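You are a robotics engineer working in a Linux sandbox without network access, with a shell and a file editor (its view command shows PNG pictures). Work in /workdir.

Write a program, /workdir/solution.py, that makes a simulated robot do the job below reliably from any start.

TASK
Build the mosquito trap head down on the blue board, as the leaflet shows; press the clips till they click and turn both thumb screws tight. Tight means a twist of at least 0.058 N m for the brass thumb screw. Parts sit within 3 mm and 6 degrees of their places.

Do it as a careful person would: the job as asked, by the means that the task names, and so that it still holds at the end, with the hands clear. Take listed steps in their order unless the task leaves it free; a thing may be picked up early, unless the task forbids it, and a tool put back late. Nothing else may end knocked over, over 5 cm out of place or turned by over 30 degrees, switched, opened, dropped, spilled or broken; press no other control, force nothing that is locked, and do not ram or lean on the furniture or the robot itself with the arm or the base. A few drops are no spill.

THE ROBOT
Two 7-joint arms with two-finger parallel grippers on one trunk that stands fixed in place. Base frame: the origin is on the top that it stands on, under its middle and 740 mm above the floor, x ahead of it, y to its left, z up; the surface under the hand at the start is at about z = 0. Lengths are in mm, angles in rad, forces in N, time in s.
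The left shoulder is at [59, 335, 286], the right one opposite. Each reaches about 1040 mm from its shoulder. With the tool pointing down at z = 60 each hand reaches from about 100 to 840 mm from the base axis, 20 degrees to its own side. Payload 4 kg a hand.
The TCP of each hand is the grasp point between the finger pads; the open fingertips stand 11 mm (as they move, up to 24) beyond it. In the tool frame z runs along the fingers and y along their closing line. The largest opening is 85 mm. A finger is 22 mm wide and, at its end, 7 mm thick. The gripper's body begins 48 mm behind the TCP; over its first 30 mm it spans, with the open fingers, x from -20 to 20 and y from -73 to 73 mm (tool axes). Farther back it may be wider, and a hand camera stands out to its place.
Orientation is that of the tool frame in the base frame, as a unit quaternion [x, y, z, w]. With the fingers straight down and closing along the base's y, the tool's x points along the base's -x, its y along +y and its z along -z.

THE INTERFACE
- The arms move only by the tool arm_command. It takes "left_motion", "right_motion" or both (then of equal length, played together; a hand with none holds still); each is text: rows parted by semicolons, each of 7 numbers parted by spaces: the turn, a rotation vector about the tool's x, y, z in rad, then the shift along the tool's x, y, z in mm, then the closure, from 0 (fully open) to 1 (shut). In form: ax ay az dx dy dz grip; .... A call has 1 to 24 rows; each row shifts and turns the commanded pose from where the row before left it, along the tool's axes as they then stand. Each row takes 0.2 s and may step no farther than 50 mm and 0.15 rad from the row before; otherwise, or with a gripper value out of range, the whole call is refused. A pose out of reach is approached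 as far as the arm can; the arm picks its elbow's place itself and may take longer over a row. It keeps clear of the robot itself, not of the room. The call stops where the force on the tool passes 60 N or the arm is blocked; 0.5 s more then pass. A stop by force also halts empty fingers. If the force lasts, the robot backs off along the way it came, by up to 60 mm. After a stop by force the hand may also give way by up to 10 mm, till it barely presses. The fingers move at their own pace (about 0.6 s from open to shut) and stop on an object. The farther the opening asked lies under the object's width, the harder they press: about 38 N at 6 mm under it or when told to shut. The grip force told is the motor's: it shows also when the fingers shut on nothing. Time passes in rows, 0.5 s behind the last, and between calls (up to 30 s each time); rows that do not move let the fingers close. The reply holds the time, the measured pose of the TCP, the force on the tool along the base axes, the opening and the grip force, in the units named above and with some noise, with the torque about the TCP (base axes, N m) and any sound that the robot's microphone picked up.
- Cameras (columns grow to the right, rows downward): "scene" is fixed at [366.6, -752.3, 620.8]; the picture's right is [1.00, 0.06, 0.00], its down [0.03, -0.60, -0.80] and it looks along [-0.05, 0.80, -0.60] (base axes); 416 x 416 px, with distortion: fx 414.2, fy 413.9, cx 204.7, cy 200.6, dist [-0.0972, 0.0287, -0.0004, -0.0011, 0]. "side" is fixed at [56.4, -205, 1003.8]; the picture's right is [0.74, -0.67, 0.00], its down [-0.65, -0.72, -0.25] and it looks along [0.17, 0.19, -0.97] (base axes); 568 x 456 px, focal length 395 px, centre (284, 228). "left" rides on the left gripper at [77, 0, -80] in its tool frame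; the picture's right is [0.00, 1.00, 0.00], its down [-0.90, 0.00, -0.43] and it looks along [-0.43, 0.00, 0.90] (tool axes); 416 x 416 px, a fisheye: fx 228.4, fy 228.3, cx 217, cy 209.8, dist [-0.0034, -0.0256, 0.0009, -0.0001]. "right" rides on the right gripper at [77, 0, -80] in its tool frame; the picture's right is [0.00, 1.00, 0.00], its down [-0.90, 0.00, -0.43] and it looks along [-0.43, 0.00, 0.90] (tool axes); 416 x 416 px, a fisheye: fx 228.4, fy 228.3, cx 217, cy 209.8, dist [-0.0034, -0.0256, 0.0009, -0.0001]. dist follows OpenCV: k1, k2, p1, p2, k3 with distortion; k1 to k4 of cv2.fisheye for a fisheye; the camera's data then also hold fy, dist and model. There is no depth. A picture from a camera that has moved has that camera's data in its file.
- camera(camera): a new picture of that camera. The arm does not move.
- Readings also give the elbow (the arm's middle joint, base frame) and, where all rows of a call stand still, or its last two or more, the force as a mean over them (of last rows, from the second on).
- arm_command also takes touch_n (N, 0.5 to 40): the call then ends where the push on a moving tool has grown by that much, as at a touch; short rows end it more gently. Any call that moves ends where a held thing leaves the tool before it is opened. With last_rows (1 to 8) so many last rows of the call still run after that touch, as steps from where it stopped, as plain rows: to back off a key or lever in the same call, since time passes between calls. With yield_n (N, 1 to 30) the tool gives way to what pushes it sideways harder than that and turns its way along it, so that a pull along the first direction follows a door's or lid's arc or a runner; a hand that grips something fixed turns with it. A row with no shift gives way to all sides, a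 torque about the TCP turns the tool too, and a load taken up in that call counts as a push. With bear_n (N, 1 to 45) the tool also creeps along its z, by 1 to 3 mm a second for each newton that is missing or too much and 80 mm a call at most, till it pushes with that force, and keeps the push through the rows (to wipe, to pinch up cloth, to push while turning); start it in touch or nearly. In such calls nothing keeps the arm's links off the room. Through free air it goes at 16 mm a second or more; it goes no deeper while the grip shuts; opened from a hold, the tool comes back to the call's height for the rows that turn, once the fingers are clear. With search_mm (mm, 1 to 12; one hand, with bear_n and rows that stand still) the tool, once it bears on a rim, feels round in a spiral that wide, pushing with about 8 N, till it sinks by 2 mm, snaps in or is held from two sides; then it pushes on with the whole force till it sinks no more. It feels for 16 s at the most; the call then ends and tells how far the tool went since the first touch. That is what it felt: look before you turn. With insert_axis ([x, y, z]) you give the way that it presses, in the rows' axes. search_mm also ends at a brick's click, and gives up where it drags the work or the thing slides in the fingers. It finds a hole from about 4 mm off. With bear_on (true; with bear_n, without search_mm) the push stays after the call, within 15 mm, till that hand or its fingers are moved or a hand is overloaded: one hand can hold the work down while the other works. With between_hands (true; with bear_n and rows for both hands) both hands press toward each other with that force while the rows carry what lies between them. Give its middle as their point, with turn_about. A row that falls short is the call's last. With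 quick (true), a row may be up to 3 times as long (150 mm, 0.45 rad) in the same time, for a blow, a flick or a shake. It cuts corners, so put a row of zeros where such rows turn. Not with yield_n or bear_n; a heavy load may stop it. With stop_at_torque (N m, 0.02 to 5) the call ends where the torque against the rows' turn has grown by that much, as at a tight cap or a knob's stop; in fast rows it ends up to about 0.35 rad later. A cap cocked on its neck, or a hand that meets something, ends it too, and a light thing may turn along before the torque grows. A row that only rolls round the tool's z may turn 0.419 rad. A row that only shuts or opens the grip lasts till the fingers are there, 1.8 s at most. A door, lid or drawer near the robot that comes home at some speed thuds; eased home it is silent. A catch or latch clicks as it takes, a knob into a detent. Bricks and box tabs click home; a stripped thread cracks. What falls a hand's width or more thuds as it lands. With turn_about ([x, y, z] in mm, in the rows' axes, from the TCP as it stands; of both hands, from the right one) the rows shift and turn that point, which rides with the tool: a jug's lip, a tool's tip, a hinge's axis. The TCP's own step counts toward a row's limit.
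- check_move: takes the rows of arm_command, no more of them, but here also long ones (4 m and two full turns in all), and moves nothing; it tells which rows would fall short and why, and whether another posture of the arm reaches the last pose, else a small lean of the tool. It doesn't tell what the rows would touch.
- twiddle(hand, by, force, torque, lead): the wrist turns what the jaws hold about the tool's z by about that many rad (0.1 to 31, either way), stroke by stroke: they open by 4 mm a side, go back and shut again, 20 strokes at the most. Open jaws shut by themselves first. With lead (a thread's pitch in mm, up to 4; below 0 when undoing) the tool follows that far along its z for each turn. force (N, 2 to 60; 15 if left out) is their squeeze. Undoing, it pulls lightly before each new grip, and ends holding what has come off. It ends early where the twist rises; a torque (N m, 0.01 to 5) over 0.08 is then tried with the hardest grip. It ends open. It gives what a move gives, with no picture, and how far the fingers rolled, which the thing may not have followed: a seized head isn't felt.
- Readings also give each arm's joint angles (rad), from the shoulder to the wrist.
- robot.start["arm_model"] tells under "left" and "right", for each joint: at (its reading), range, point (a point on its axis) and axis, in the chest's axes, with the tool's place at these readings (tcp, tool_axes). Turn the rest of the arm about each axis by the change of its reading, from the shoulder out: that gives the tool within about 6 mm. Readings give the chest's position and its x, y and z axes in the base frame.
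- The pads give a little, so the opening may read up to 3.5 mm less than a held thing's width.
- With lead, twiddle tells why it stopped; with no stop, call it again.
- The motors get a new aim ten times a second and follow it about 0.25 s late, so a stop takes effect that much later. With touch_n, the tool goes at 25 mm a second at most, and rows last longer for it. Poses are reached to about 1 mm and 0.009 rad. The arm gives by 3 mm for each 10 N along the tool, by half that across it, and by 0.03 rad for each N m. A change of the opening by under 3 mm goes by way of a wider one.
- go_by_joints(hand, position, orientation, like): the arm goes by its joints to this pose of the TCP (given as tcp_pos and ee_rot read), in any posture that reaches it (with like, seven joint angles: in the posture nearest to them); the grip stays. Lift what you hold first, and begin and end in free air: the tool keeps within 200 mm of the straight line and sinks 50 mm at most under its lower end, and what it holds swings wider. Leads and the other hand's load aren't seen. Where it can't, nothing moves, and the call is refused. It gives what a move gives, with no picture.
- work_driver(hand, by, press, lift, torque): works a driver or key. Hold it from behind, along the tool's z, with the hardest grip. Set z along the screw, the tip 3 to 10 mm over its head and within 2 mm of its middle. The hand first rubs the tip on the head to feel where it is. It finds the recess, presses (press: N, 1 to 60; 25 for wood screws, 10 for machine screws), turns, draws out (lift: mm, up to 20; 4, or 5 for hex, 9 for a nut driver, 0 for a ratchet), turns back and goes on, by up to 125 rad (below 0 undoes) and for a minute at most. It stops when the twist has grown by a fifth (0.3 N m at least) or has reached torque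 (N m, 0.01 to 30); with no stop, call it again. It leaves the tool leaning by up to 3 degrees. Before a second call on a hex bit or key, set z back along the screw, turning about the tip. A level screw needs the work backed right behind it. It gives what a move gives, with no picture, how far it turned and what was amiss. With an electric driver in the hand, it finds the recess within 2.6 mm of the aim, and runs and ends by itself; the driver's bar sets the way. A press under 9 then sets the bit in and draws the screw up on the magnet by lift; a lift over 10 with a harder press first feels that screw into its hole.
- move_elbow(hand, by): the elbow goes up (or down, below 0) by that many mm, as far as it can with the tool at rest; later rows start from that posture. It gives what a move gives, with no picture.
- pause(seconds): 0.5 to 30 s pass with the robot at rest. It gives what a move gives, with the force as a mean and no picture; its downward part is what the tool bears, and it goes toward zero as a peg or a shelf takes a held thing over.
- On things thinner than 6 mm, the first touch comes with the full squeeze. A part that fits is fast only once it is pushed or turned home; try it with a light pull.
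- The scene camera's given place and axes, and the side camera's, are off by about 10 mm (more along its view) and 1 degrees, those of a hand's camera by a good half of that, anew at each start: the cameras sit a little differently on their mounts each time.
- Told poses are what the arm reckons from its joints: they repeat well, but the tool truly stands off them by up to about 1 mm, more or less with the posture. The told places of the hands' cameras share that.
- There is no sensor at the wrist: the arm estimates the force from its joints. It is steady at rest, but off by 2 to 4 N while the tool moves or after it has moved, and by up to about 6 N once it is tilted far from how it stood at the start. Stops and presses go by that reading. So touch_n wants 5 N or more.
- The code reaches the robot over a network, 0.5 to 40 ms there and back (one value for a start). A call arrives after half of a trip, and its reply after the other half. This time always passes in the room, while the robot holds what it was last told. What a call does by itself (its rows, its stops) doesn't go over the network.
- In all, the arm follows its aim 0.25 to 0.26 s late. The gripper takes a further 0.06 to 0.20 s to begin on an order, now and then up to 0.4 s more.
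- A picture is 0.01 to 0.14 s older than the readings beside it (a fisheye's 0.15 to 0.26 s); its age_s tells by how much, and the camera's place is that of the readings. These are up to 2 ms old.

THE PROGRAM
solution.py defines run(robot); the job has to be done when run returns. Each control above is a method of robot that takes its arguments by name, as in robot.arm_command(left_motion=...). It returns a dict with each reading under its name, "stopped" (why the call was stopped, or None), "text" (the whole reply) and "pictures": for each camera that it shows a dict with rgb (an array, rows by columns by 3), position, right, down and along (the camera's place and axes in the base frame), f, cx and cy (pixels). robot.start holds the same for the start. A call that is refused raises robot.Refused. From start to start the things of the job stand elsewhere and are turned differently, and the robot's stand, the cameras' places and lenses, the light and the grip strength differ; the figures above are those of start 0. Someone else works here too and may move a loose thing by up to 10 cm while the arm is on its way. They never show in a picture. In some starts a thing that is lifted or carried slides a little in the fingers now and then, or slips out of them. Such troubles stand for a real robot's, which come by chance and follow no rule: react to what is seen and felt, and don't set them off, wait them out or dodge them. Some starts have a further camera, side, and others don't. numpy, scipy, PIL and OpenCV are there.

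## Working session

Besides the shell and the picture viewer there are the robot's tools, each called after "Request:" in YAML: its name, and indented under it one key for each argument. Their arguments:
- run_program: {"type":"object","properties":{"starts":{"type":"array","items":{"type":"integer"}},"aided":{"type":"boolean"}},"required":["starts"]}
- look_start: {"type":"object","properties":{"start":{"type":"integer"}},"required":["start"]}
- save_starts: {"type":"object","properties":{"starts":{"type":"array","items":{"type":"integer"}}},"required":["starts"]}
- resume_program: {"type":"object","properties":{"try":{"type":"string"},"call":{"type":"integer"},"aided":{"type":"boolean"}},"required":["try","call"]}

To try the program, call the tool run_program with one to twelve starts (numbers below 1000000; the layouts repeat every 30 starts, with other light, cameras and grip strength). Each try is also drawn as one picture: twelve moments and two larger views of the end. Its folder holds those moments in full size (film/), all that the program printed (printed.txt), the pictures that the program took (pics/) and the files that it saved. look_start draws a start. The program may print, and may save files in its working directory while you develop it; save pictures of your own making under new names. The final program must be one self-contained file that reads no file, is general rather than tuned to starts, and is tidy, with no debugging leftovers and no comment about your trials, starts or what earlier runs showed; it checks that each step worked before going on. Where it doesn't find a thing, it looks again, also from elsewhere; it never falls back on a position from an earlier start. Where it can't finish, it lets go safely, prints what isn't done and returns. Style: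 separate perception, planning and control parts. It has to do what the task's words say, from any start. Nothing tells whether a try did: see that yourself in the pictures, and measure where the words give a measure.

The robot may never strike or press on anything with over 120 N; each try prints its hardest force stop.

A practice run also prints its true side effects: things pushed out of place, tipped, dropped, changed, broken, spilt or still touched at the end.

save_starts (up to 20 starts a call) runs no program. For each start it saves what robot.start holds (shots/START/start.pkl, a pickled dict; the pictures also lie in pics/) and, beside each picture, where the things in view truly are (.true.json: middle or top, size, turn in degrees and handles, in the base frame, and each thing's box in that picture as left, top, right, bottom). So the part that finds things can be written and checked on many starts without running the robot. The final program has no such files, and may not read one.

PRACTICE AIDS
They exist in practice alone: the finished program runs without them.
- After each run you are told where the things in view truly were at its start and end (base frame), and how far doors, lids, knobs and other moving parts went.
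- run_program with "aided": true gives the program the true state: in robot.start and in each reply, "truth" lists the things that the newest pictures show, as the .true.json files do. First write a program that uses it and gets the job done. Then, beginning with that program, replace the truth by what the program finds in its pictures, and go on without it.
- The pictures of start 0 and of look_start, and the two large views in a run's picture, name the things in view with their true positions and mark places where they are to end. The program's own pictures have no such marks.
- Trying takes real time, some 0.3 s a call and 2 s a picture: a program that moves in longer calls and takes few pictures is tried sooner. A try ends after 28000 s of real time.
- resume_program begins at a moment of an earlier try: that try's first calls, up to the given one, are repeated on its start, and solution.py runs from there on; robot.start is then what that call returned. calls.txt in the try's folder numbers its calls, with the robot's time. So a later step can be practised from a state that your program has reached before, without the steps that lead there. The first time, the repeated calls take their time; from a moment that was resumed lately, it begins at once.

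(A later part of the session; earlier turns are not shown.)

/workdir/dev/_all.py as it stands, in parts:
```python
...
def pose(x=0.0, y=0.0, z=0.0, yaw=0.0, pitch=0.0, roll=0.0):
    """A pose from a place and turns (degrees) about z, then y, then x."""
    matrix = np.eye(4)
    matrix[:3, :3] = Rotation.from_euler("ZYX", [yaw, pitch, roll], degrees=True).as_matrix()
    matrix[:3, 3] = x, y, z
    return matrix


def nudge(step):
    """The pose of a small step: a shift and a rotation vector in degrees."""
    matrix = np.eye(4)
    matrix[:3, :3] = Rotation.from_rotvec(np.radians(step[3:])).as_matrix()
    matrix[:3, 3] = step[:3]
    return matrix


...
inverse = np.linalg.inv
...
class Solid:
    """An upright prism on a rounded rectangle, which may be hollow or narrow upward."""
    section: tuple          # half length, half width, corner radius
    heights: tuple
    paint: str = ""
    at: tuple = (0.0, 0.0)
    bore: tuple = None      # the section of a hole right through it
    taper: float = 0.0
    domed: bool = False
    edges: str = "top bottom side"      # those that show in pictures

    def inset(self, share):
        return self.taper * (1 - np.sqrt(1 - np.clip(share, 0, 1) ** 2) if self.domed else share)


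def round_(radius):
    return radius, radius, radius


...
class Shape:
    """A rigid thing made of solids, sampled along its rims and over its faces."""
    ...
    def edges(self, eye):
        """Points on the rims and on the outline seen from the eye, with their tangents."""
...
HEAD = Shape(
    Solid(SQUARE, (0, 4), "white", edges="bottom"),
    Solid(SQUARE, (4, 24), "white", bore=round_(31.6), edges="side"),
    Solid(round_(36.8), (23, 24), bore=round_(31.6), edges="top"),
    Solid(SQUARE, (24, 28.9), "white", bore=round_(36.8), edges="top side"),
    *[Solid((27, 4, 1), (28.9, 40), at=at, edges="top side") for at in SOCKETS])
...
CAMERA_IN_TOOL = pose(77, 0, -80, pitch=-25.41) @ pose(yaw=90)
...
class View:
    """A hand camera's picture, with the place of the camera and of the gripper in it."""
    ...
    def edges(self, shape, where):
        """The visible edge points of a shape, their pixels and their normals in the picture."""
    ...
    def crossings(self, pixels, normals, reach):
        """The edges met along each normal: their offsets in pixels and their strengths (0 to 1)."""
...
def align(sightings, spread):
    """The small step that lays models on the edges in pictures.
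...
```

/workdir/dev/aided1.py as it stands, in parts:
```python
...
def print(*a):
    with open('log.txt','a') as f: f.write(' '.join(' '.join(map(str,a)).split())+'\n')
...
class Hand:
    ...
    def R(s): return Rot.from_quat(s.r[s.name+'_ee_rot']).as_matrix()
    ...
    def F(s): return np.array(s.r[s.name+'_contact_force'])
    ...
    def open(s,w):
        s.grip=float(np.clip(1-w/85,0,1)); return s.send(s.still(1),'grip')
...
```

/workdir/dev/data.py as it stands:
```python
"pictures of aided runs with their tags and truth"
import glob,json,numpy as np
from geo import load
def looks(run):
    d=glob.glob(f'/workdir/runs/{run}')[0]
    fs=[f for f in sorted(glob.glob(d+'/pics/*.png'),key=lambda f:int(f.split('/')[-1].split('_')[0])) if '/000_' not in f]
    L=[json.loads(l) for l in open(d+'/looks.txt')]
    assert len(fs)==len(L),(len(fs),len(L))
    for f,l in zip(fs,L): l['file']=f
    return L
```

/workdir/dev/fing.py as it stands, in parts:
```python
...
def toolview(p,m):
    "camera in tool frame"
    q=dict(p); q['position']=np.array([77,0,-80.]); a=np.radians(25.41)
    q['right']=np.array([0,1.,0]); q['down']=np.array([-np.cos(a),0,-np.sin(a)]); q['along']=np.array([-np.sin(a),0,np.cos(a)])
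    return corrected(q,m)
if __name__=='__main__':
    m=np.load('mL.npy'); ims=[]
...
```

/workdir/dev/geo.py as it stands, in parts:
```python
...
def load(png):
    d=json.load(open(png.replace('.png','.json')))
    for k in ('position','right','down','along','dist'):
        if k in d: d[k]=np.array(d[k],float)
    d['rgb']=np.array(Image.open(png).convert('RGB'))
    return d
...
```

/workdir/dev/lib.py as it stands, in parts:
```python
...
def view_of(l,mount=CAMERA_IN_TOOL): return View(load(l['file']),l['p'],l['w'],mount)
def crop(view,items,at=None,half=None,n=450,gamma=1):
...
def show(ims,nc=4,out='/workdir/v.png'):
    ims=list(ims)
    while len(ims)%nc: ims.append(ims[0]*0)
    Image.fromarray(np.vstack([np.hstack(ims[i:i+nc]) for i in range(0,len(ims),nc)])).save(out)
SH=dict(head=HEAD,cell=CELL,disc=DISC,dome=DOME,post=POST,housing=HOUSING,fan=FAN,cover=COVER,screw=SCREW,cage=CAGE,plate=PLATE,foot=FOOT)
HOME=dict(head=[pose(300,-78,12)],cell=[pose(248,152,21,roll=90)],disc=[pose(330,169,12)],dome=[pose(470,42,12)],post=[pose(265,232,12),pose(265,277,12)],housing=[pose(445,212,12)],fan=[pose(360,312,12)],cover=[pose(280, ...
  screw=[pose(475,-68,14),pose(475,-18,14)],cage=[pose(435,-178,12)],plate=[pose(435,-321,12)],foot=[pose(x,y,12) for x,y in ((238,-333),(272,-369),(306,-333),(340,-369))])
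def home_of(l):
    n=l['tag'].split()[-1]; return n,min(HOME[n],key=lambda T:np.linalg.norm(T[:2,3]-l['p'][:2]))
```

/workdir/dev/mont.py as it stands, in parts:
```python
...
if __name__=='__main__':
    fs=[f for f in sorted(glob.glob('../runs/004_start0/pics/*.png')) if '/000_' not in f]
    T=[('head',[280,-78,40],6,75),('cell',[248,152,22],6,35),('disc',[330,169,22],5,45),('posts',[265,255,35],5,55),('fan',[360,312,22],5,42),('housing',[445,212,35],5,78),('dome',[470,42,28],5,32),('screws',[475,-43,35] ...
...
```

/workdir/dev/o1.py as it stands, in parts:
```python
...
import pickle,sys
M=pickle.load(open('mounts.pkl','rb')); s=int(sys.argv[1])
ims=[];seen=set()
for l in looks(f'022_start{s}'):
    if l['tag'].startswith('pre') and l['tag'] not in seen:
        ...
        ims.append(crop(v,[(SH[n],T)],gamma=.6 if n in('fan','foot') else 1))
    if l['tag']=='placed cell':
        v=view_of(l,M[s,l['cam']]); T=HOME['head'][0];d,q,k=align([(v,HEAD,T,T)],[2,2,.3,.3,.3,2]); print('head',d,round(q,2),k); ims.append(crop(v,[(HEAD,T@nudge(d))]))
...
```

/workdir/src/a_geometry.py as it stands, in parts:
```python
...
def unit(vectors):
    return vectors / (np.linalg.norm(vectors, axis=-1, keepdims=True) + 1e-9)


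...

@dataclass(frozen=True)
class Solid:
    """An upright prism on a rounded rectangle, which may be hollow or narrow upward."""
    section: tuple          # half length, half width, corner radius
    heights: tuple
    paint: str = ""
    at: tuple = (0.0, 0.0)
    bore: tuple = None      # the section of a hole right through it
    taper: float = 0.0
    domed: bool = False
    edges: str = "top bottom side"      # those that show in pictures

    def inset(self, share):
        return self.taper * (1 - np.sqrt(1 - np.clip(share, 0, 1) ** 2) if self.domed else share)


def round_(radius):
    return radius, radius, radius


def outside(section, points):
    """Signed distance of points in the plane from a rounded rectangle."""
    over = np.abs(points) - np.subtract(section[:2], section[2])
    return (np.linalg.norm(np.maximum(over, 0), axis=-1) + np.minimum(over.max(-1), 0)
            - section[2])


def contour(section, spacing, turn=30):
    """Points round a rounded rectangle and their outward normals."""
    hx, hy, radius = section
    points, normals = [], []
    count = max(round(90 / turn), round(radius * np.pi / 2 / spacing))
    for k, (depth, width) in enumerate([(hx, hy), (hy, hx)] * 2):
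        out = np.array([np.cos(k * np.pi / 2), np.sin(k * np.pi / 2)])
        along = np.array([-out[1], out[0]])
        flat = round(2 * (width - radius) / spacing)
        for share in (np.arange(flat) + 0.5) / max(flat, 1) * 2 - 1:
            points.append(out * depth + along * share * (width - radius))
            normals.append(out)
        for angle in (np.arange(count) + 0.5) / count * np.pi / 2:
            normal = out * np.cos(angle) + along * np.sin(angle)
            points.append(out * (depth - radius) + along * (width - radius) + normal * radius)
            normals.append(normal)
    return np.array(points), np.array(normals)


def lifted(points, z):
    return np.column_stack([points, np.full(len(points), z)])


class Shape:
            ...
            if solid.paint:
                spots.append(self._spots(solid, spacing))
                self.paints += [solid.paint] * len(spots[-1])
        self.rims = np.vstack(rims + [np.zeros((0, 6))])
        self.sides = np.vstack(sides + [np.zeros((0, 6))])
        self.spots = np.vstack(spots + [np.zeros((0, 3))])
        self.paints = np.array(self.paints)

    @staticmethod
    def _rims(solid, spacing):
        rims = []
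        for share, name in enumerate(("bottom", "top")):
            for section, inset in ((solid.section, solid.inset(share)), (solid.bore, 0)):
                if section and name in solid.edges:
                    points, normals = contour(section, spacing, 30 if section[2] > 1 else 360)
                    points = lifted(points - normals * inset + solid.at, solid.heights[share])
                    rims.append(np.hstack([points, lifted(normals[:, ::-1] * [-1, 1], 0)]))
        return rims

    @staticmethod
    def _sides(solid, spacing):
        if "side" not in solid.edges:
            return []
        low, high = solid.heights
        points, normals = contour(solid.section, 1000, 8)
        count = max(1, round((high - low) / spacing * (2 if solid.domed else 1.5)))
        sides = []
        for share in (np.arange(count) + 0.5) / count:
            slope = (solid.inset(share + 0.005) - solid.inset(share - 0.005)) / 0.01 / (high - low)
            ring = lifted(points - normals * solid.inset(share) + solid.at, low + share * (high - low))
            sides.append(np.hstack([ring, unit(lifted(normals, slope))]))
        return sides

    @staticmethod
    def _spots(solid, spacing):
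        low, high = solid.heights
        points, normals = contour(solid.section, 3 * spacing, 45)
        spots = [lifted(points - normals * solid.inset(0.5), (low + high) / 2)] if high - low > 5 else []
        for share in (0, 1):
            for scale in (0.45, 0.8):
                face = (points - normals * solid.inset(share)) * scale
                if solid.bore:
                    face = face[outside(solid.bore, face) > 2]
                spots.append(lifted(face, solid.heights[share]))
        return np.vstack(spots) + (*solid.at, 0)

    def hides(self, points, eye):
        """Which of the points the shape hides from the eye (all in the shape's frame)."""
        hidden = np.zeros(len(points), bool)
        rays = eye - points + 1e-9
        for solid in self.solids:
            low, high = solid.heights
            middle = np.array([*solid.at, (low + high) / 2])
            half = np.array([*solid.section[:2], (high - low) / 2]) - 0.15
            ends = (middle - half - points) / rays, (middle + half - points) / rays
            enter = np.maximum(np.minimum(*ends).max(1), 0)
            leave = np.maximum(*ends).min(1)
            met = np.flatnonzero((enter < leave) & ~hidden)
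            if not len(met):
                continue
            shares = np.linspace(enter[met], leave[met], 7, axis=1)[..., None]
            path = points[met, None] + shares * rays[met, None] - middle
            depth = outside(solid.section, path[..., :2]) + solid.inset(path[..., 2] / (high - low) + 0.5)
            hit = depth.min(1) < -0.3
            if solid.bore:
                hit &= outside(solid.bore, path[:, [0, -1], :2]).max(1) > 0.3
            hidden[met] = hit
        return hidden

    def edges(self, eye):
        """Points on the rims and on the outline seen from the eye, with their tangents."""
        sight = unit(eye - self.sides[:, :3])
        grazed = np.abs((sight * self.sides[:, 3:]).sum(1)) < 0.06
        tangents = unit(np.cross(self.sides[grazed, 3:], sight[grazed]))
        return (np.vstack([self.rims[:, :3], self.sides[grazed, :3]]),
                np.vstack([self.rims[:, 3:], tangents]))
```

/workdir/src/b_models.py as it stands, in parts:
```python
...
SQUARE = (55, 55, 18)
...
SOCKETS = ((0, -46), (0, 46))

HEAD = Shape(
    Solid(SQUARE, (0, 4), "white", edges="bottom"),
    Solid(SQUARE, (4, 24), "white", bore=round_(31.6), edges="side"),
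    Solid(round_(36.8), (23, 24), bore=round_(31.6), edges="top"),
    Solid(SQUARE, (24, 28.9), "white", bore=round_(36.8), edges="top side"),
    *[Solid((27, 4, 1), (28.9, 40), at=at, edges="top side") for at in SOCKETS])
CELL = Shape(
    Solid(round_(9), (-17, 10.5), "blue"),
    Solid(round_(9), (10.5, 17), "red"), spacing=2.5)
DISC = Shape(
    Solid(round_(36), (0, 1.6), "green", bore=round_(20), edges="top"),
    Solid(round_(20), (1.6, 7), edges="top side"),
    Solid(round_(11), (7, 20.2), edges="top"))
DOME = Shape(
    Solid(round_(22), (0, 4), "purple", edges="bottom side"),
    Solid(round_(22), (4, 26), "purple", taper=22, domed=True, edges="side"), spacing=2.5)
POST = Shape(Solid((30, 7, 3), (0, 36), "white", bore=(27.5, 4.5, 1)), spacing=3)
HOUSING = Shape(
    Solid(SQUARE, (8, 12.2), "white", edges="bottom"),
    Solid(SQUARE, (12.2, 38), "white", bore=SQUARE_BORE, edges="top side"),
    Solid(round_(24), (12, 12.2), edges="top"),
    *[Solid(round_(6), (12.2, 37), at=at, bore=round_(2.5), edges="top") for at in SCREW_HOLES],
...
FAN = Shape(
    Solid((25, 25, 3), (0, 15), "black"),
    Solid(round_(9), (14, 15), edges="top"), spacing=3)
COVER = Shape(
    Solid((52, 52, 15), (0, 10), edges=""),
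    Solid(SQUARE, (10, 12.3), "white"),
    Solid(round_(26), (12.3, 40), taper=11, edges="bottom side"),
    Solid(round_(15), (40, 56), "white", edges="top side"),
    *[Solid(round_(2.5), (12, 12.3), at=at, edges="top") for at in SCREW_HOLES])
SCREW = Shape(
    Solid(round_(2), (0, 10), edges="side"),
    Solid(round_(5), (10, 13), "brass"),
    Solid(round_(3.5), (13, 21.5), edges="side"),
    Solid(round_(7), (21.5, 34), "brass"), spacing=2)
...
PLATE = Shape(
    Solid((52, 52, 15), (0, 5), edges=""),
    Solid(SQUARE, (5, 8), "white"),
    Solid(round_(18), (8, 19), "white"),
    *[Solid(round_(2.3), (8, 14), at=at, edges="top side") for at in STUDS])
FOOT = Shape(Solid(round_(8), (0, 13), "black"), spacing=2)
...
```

View /workdir/v.png

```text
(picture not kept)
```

```bash
cd /workdir/dev; cat > shp.py <<'E'
from lib import *
import pickle,sys
M=pickle.load(open('mounts.pkl','rb'))
def score(shape,obs,tol=.7):
    t=[]
    for v,T in obs:
        _,uv,n=v.edges(shape,T)
        if not len(uv): continue
        o,s=v.crossings(uv,n,5); t.append((s*np.exp(-.5*(o/tol)**2)).max(1))
    return np.concatenate(t).mean()
def tune(fn,par,obs,steps=(1,.5,.25)):
    par=dict(par)
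    for st in steps:
        tol=max(.7,st*1.5); best=score(fn(**par),obs,tol)
        for it in range(8):
            ch=False
            for k in par:
                for sg in (1,-1):
                    while True:
                        q=dict(par); q[k]+=sg*st; s=score(fn(**q),obs,tol)
                        if s>best+1e-4: best,par,ch=s,q,True
                        else: break
            if not ch: break
    print(par,round(best,2)); return par
def close(nums,hand,items):
    "start 0 close-ups, with the mount from the listed things"
    vs=[]
    for i in nums:
        p=load(glob.glob(f'../runs/004_start0/pics/{i:03d}_*.png')[0]); R=np.column_stack([p['right'],p['down'],p['along']])@CAMERA_IN_TOOL[:3,:3].T
        vs.append((p,p['position']-R@[77,0,-80]))
    return vs
def obs022(name,starts=(2,4,6,7),tag='pre'):
    o=[]
    for s in starts:
        for l in looks(f'022_start{s}'):
            if l['tag']==tag+' '+name and not(s==4 and name=='dome'): o.append((view_of(l,M[s,l['cam']]),home_of(l)[1]))
    return o
G=dict(head=[5,7,9,12,14,16],disc=[35,37,39,42,44],post=[47,50,52,54,57],fan=[60,62,65,67,69],housing=[73,75,77,80,82],cage=[112,115,117,119,122],plate=[125,127,130,132,134],cover=[150,152,154,157,159])
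fs=sorted(f for f in glob.glob('../runs/004_start0/pics/*.png') if '/000_' not in f); nums=[int(f.split('/')[-1][:3]) for f in fs]
i=0
for n,k in (('head',6),('cell',6),('disc',5),('post',5),('fan',5),('housing',5),('dome',5),('screw',5),('cage',5),('plate',5),('foot',5),('cover',5)): G[n]=nums[i:i+k]; i+=k
HAND={n:fs[nums.index(G[n][0])].split('_')[-1][:-4] for n in G}
if not os.path.exists('m0.pkl'):
    M0={}
    for h,ns in (('left',('housing','fan','disc')),('right',('cage','plate','cover'))):
        S=[(v,SH[n],HOME[n][0],v.camera) for n in ns for v in [View(p,t,85,CAMERA_IN_TOOL) for p,t in close(G[n],h,0)]]
        d,q,k=align(S,[4,4,7,.5,.5,.5]); print(h,d,q); M0[h]=CAMERA_IN_TOOL@inverse(nudge(d))
    pickle.dump(M0,open('m0.pkl','wb'))
M0=pickle.load(open('m0.pkl','rb'))
def obs0(n):
    o=[]
    for p,t in close(G[n],0,0):
        v=View(p,t,85,M0[HAND[n]])
        for T in HOME[n]:
            o.append((v,T))
    return o
def refit(shape,obs,sp=(.7,.7,.2,.1,.1,.5)):
    return [(v,(lambda F:F@nudge(align([(v,shape,T,F)],sp)[0])@inverse(F)@T)(pose(*T[:3,3]))) for v,T in obs]
if __name__=='__main__':
    ims=[]
    o=obs0('post')+obs022('post')
    f=lambda a,b,r,ia,ib,z:Shape(Solid((a,b,r),(0,z),bore=(ia,ib,.5),edges='top'),spacing=3)
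    p=tune(f,dict(a=25,b=7,r=3,ia=22.5,ib=4.5,z=36),o)
    g=lambda a,b,r,z:Shape(Solid((a,b,r),(0,z),edges='bottom side'),Solid((25,7,3),(0,36),edges=''),spacing=3)
    p2=tune(lambda a,b,r:g(a,b,r,3),dict(a=29,b=7,r=3),o)
    ims+=[crop(v,[(f(**p),T),(g(**p2,z=3),T)]) for v,T in o[3:11:2]]
    o=obs0('dome')+obs022('dome')
    f=lambda r,z1,t,z2:Shape(Solid(round_(r),(0,z1),edges='bottom side'),Solid(round_(r),(z1,z2),taper=t,edges='top side'),Solid(round_(r-t),(z2,26),taper=r-t,domed=True,edges=''),spacing=2.5)
    p=tune(f,dict(r=22,z1=14,t=2.5,z2=20),o); ims+=[crop(v,[(f(**p),T)]) for v,T in o[2:6]]
    o=obs0('disc')+obs022('disc')
    f=lambda r,z,rr,ri,zr,rk,zk:Shape(Solid(round_(r),(0,z),edges='top'),Solid(round_(rr),(z,zr),bore=round_(ri),edges='top'),Solid(round_(rk),(z,zk),edges='top'))
    p=tune(f,dict(r=36,z=1.6,rr=19,ri=17,zr=5,rk=11,zk=20),o); ims+=[crop(v,[(f(**p),T)]) for v,T in o[2:6]]
    o=obs0('head')+[(view_of(l,M[s,'left']),HOME['head'][0]) for s in (2,4,6,7) for l in looks(f'022_start{s}') if l['tag']=='placed cell']
    o=refit(HEAD,o,(10,10,.3,.2,.2,2))
    f=lambda a,b,y,z:Shape(*[Solid((a,b,1),(28.9,z),at=(0,k*y),edges='top') for k in (1,-1)])
    p=tune(f,dict(a=24,b=4,y=46,z=38),o); ims+=[crop(v,[(f(**p),T),(Shape(*HEAD.solids[:4]),T)]) for v,T in o[3:7]]
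    show(ims)
E
python shp.py
```

```text
left [-1.7  -0.21 -3.73  0.09 -0.01  0.01] 0.5673720490991789
right [ -2.3    1.31 -10.5   -0.08  -0.11   0.02] 0.4552203251451586
{'a': 24.25, 'b': 7.25, 'r': 3.25, 'ia': 21.25, 'ib': 4.25, 'z': 35.5} 0.63
{'a': 30.25, 'b': 7, 'r': 3.25} 0.63
{'r': 22, 'z1': 14.75, 't': 2.75, 'z2': 21.25} 0.49
{'r': 36, 'z': 1.85, 'rr': 19.25, 'ri': 16.25, 'zr': 6.75, 'rk': 10.5, 'zk': 20.0} 0.56
{'a': 23.5, 'b': 6, 'y': 45, 'z': 38.75} 0.53
```

View /workdir/v.png

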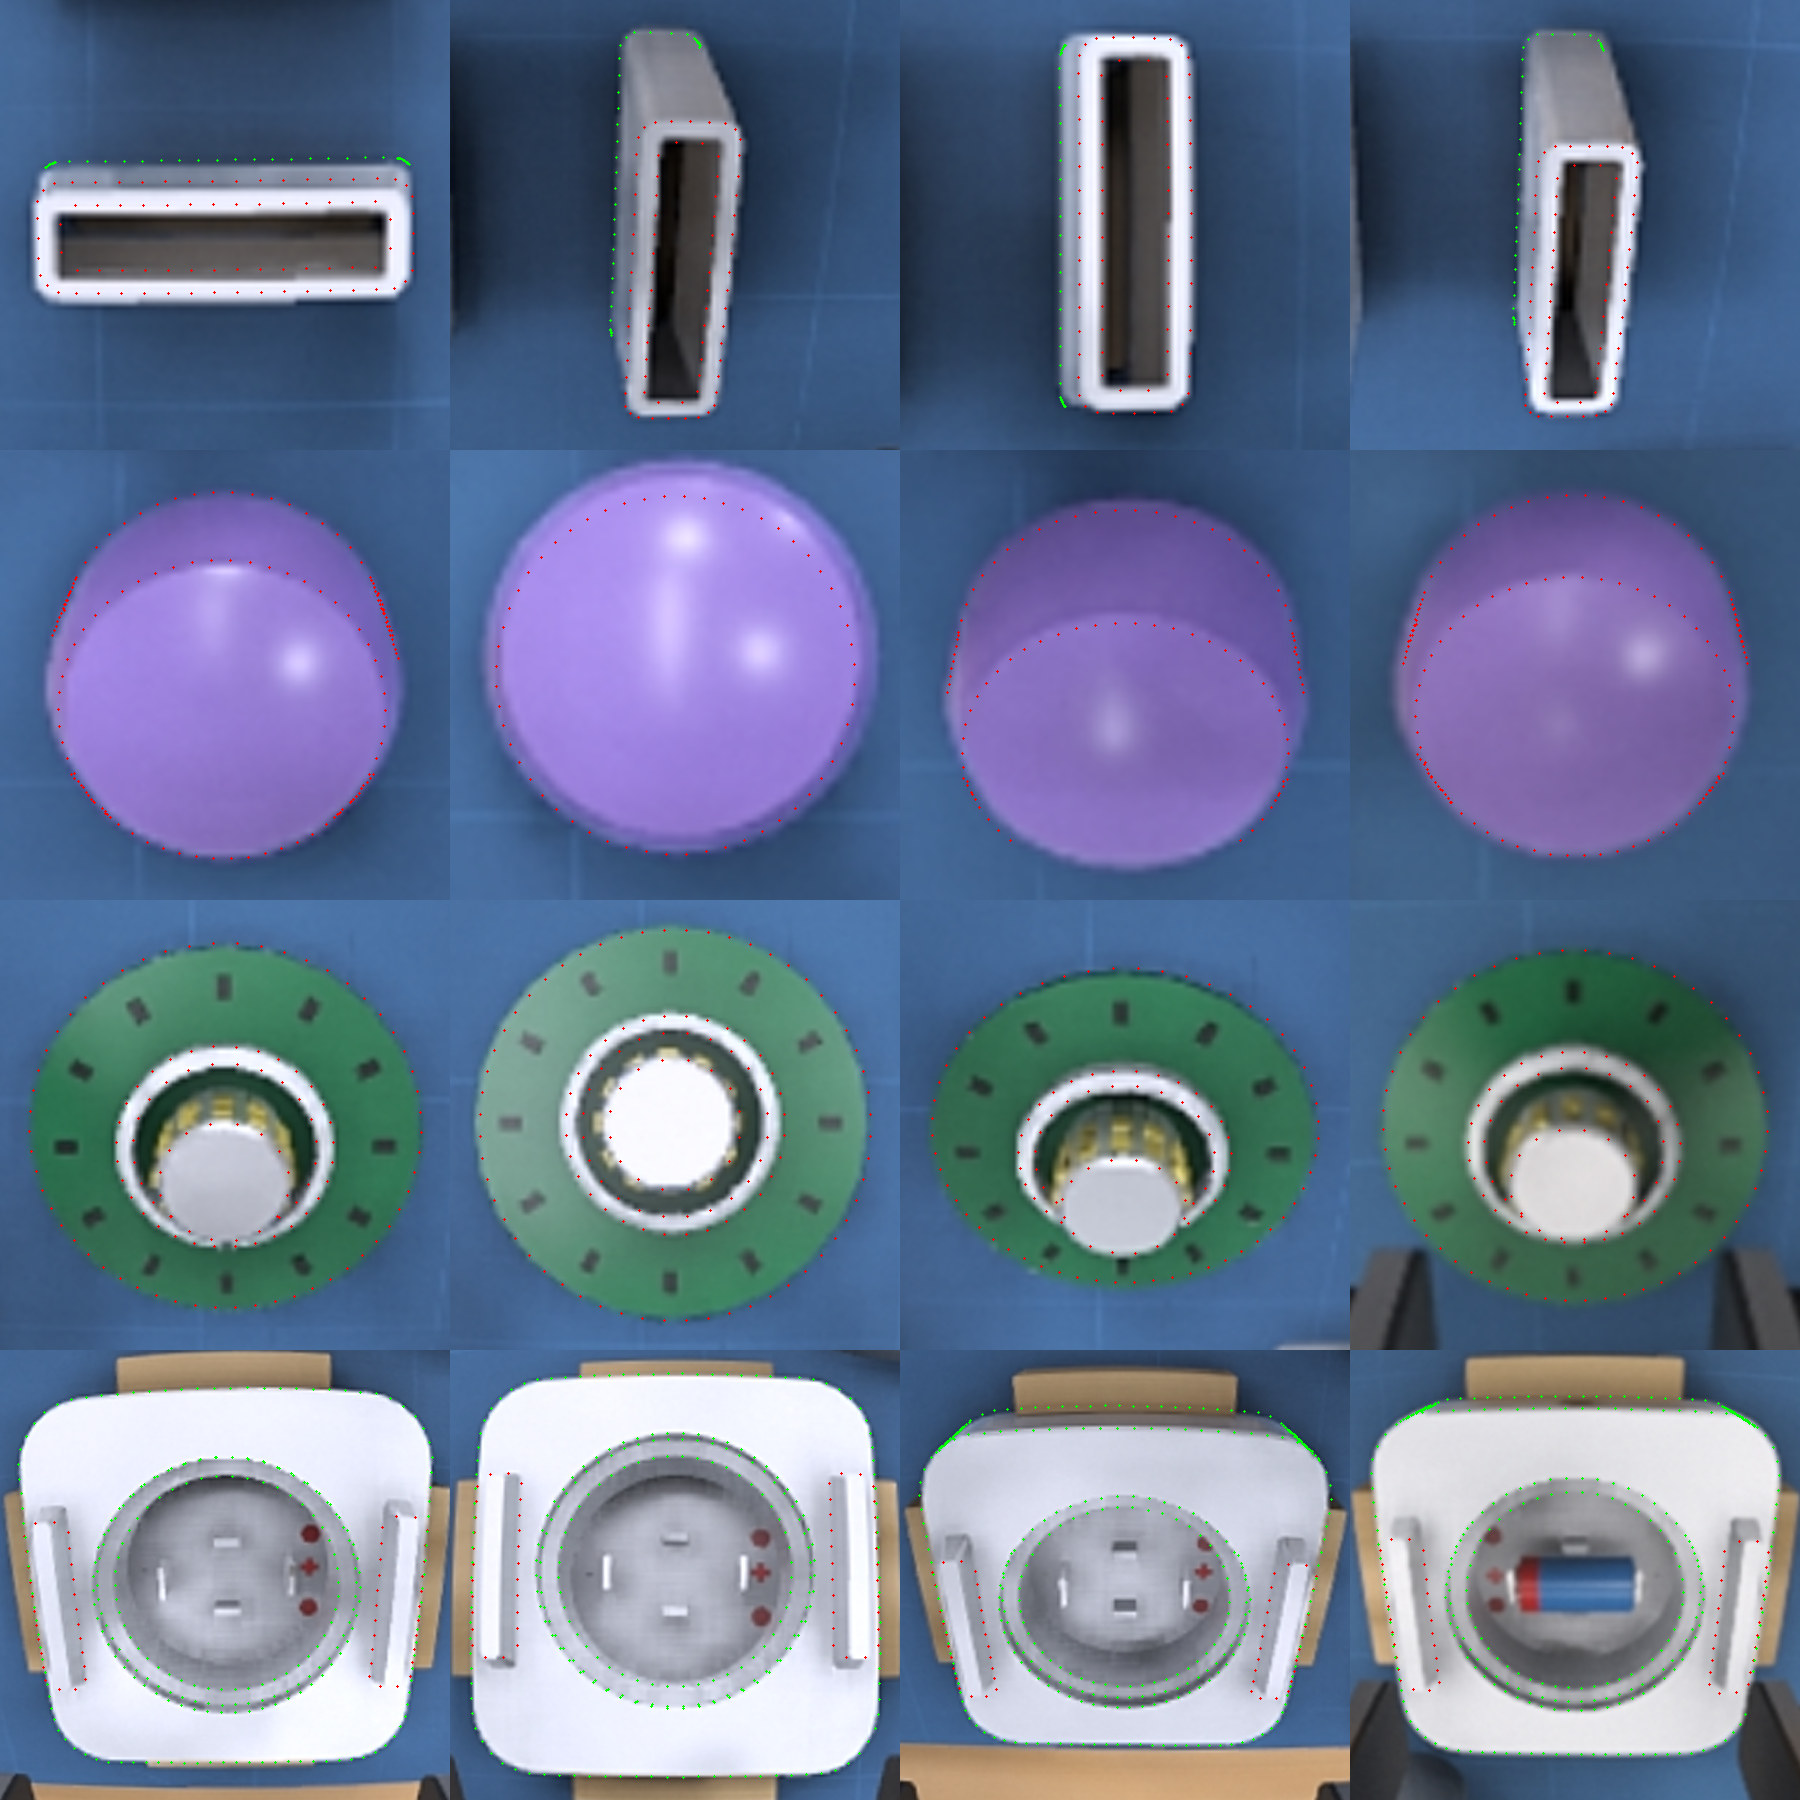

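```bash
cd /workdir/src; python - <<'E'
s=open('a_geometry.py').read()
a=s.index('@dataclass(frozen=True)\nclass Solid'); b=s.index('def contour')
s=s[:a]+'''@dataclass(frozen=True)
class Solid:
    """An upright prism on a rounded rectangle, which may be hollow or narrow upward."""
    section: tuple                      # half length, half width, corner radius
    heights: tuple
    paint: str = ""
    at: tuple = (0.0, 0.0)
    bore: tuple = None                  # the section of a hole right through it
    top: tuple = None                   # the section at its top, where that differs
    domed: bool = False
    edges: str = "top bottom side"      # those that show in pictures

    def level(self, section, share):
        """The section, or the bore, at a share of the height."""
        change = np.subtract(self.top or self.section, self.section)
        return section + change * np.asarray(share)[..., None] ** (3 if self.domed else 1)


def round_(radius):
    return radius, radius, radius


def outside(section, points):
    """Signed distance of points in the plane from a rounded rectangle."""
    section = np.asarray(section)
    over = np.abs(points) - section[..., :2] + section[..., 2:]
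    return (np.linalg.norm(np.maximum(over, 0), axis=-1) + np.minimum(over.max(-1), 0)
            - section[..., 2])


'''+s[b:]
a=s.index('    @staticmethod\n    def _rims'); b=s.index('    def edges(self, eye)')
s=s[:a]+'''    @staticmethod
    def _rims(solid, spacing):
        rims = []
        for share, name in enumerate(("bottom", "top")):
            for section in (solid.section, solid.bore):
                if section and name in solid.edges:
                    points, normals = contour(solid.level(section, share), spacing,
                                              30 if section[2] > 1 else 360)
                    rims.append(np.hstack([lifted(points + solid.at, solid.heights[share]),
                                           lifted(normals[:, ::-1] * [-1, 1], 0)]))
        return rims

    @staticmethod
    def _sides(solid, spacing):
        low, high = solid.heights
        count = max(1, round((high - low) / spacing)) if "side" in solid.edges else 0
        sides = []
        for share in (np.arange(count) + 0.5) / max(count, 1):
            points, normals = contour(solid.level(solid.section, share), np.inf, 7)
            above = contour(solid.level(solid.section, share + 0.01), np.inf, 7)[0]
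            slope = ((points - above) * normals).sum(1) / (0.01 * (high - low))
            sides.append(np.hstack([lifted(points + solid.at, low + share * (high - low)),
                                    unit(lifted(normals, slope))]))
        return sides

    @staticmethod
    def _spots(solid, spacing):
        low, high = solid.heights
        spots = []
        for share, scale in ((0, 0.45), (0, 0.8), (0.5, 1), (1, 0.8), (1, 0.45)):
            points = contour(solid.level(solid.section, share), 3 * spacing, 45)[0] * scale
            if solid.bore and scale < 1:
                points = points[outside(solid.bore, points) > 2]
            if scale < 1 or high - low > 5:
                spots.append(lifted(points + solid.at, low + share * (high - low)))
        return np.vstack(spots)

    def hides(self, points, eye):
        """Which of the points the shape hides from the eye (all in the shape's frame)."""
        hidden = np.zeros(len(points), bool)
        rays = eye - points + 1e-9
        for solid in self.solids:
            low, high = solid.heights
            middle = np.array([*solid.at, (low + high) / 2])
            half = np.array([*solid.section[:2], (high - low) / 2]) - 0.1
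            ends = (middle - half - points) / rays, (middle + half - points) / rays
            enter = np.maximum(np.minimum(*ends).max(1), 0)
            leave = np.maximum(*ends).min(1)
            met = np.flatnonzero((enter < leave) & ~hidden)
            if not len(met):
                continue
            along = np.linspace(enter[met], leave[met], 7, axis=1)[..., None]
            path = points[met, None] + along * rays[met, None] - middle
            shares = path[..., 2] / (high - low) + 0.5
            hit = outside(solid.level(solid.section, shares), path[..., :2]).min(1) < -0.3
            if solid.bore:
                hit &= outside(solid.level(solid.bore, shares), path[..., :2]).max(1) > 0.3
            hidden[met] = hit
        return hidden

'''+s[b:]
s=s.replace("< 0.06\n","< 0.061\n")
open('a_geometry.py','w').write(s)
s=open('b_models.py').read()
a=s.index('HEAD = Shape'); b=s.index('HOUSING = ')
s=s[:a]+'''HEAD = Shape(
    Solid(SQUARE, (0, 4), edges=""),
    Solid(SQUARE, (4, 24), bore=round_(31.6), edges=""),
    Solid(round_(36.8), (23, 24), bore=round_(31.6), edges="top"),
    Solid(SQUARE, (24, 28.7), "white", bore=round_(36.8), edges="top"),
    *[Solid((25, 4, 1), (28.7, 39), at=at, top=(23, 3.5, 1), edges="top") for at in SOCKETS])
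CELL = Shape(
    Solid(round_(9), (-17, 10.5), "blue"),
    Solid(round_(9), (10.5, 17), "red"), spacing=2.5)
DISC = Shape(
    Solid(round_(36), (0, 1.7), "green", bore=round_(22), edges=""),
    Solid(round_(36), (0, 1.7), edges="top"),
    Solid(round_(19.2), (1.7, 6.7), bore=round_(16.3), edges="top"),
    Solid(round_(10.6), (1.7, 20), edges="top"))
DOME = Shape(
    Solid(round_(22), (0, 10), "purple", edges="bottom side"),
    Solid(round_(22), (10, 21.2), "purple", top=round_(19.3), domed=True, edges="top side"),
    Solid(round_(19.3), (21.2, 26), "purple", top=round_(6), edges=""), spacing=2.5)
POST = Shape(
    Solid((30, 7, 3), (0, 36), "white", bore=(27.2, 4.3, 0.5), top=(24, 7, 3)), spacing=3)
'''+s[b:]
s=s.replace("Solid(round_(26), (12.3, 40), taper=11,","Solid(round_(26), (12.3, 40), top=round_(15),")
open('b_models.py','w').write(s)
E
cd ../dev; cat > shp2.py <<'E'
from shp import *
ims=[]
def inhand(name,starts=(1,2,3,4,6,7),tags=('lifted',)):
    o=[]
    for s in starts:
        L=looks(f'022_start{s}')
        for a,l in zip(L,L[1:]):
            if l['tag']=='lifted '+name:
                v=view_of(l,M[s,l['cam']]); T=home_of(l)[1].copy(); T[2,3]+=25; o.append((v,T))
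    return o
o=refit(SCREW,obs0('screw')+obs022('screw')+inhand('screw'),(1,1,.5,.5,.5,.1))
f=lambda rt,zc,rc,zn,rn,zh,rh,z:Shape(Solid(round_(rt),(0,zc),edges='side'),Solid(round_(rc),(zc,zn)),Solid(round_(rn),(zn,zh),edges='side'),Solid(round_(rh),(zh,z)),spacing=2)
p=tune(f,dict(rt=2,zc=10,rc=5,zn=13,rn=3.5,zh=20,rh=7,z=34),o,(.5,.25)); ims+=[crop(v,[(f(**p),T)]) for v,T in (o[2],o[5],o[12],o[-1])]
o=refit(FOOT,[x for x in obs0('foot')]+obs022('foot'),(1,1,.2,.1,.1,.1))
f=lambda r,z1,rt,z:Shape(Solid(round_(r),(0,z1),edges='bottom side top'),Solid(round_(r),(z1,z),top=round_(rt),edges='top side'),spacing=2)
p=tune(f,dict(r=8,z1=11,rt=6,z=13),o,(.5,.25)); ims+=[crop(v,[(f(**p),T)],gamma=.6) for v,T in (o[4],o[9],o[17],o[-1])]
o=refit(CELL,obs0('cell')+obs022('cell'),(1,1,.2,.1,.1,.5))
f=lambda r,a,b,c:Shape(Solid(round_(r),(a,b),edges='bottom side'),Solid(round_(r),(b,c)),spacing=2)
p=tune(f,dict(r=9,a=-17,b=10.5,c=17),o,(.5,.25)); ims+=[crop(v,[(f(**p),T)]) for v,T in (o[1],o[2],o[4],o[-1])]
o=refit(DOME,obs0('dome')+obs022('dome'),(1,1,.2,.1,.1,.5))
f=lambda r,a,b,rt:Shape(Solid(round_(r),(0,a),edges='bottom side'),Solid(round_(r),(a,b),top=round_(rt),domed=True,edges='top side'),spacing=2.5)
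p=tune(f,dict(r=22,a=10,b=21.2,rt=19.3),o,(.5,.25)); ims+=[crop(v,[(f(**p),T)]) for v,T in (o[1],o[3],o[4],o[-1])]
o=refit(FAN,obs0('fan')+obs022('fan'),(1,1,.2,.1,.1,.5))
f=lambda h,r,z,b,rh,zh:Shape(Solid((h,h,r),(0,z)),Solid(round_(b),(z-1,z),edges='top'),Solid(round_(rh),(z-1,zh),edges='top'))
p=tune(f,dict(h=25,r=3,z=15,b=23.5,rh=9,zh=15),o,(.5,.25))
o=refit(COVER,obs0('cover')+obs022('cover')+inhand('cover',(2,4,6)),(1,1,.3,.1,.1,.5))
f=lambda z,rf,zf,rk,zk,a:Shape(Solid(SQUARE,(z-2,z),edges='top'),Solid(round_(rf),(z,zf),top=round_(rk),edges='bottom side'),Solid(round_(rk),(zf,zk),edges='top side'),*[Solid(round_(2.5),(z-.3,z),at=(k*a,k*a),edges='top') for k in (1,-1)])
p=tune(f,dict(z=12.3,rf=26,zf=40,rk=15,zk=56,a=41),o,(.5,.25))
o=refit(PLATE,obs0('plate')+obs022('plate')+inhand('plate',(2,4,6)),(1,1,.3,.1,.1,.5))
f=lambda z,rk,zk,a,rs,zs:Shape(Solid(SQUARE,(z-2,z),edges='top'),Solid(round_(rk),(z,zk)),*[Solid(round_(rs),(z,zs),at=(k*a,j*a),edges='top side') for k in (1,-1) for j in (1,-1)])
p=tune(f,dict(z=8,rk=18,zk=19,a=37,rs=2.3,zs=13),o,(.5,.25))
show(ims)
E
python shp2.py
```

```text
{'rt': 1.75, 'zc': 10.25, 'rc': 5.25, 'zn': 13.0, 'rn': 3.0, 'zh': 20.75, 'rh': 7, 'z': 34} 0.52
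{'r': 8, 'z1': 12.0, 'rt': 5.5, 'z': 16.75} 0.66
{'r': 9, 'a': -17, 'b': 10.75, 'c': 16.5} 0.63
{'r': 22, 'a': 11.75, 'b': 21.45, 'rt': 19.05} 0.72
{'h': 25, 'r': 3.25, 'z': 15.25, 'b': 23.75, 'rh': 9, 'zh': 15} 0.67
{'z': 12.55, 'rf': 27.5, 'zf': 37.5, 'rk': 15.25, 'zk': 55.5, 'a': 41} 0.71
{'z': 8, 'rk': 17.75, 'zk': 18.0, 'a': 37, 'rs': 2.3, 'zs': 12.75} 0.66
```

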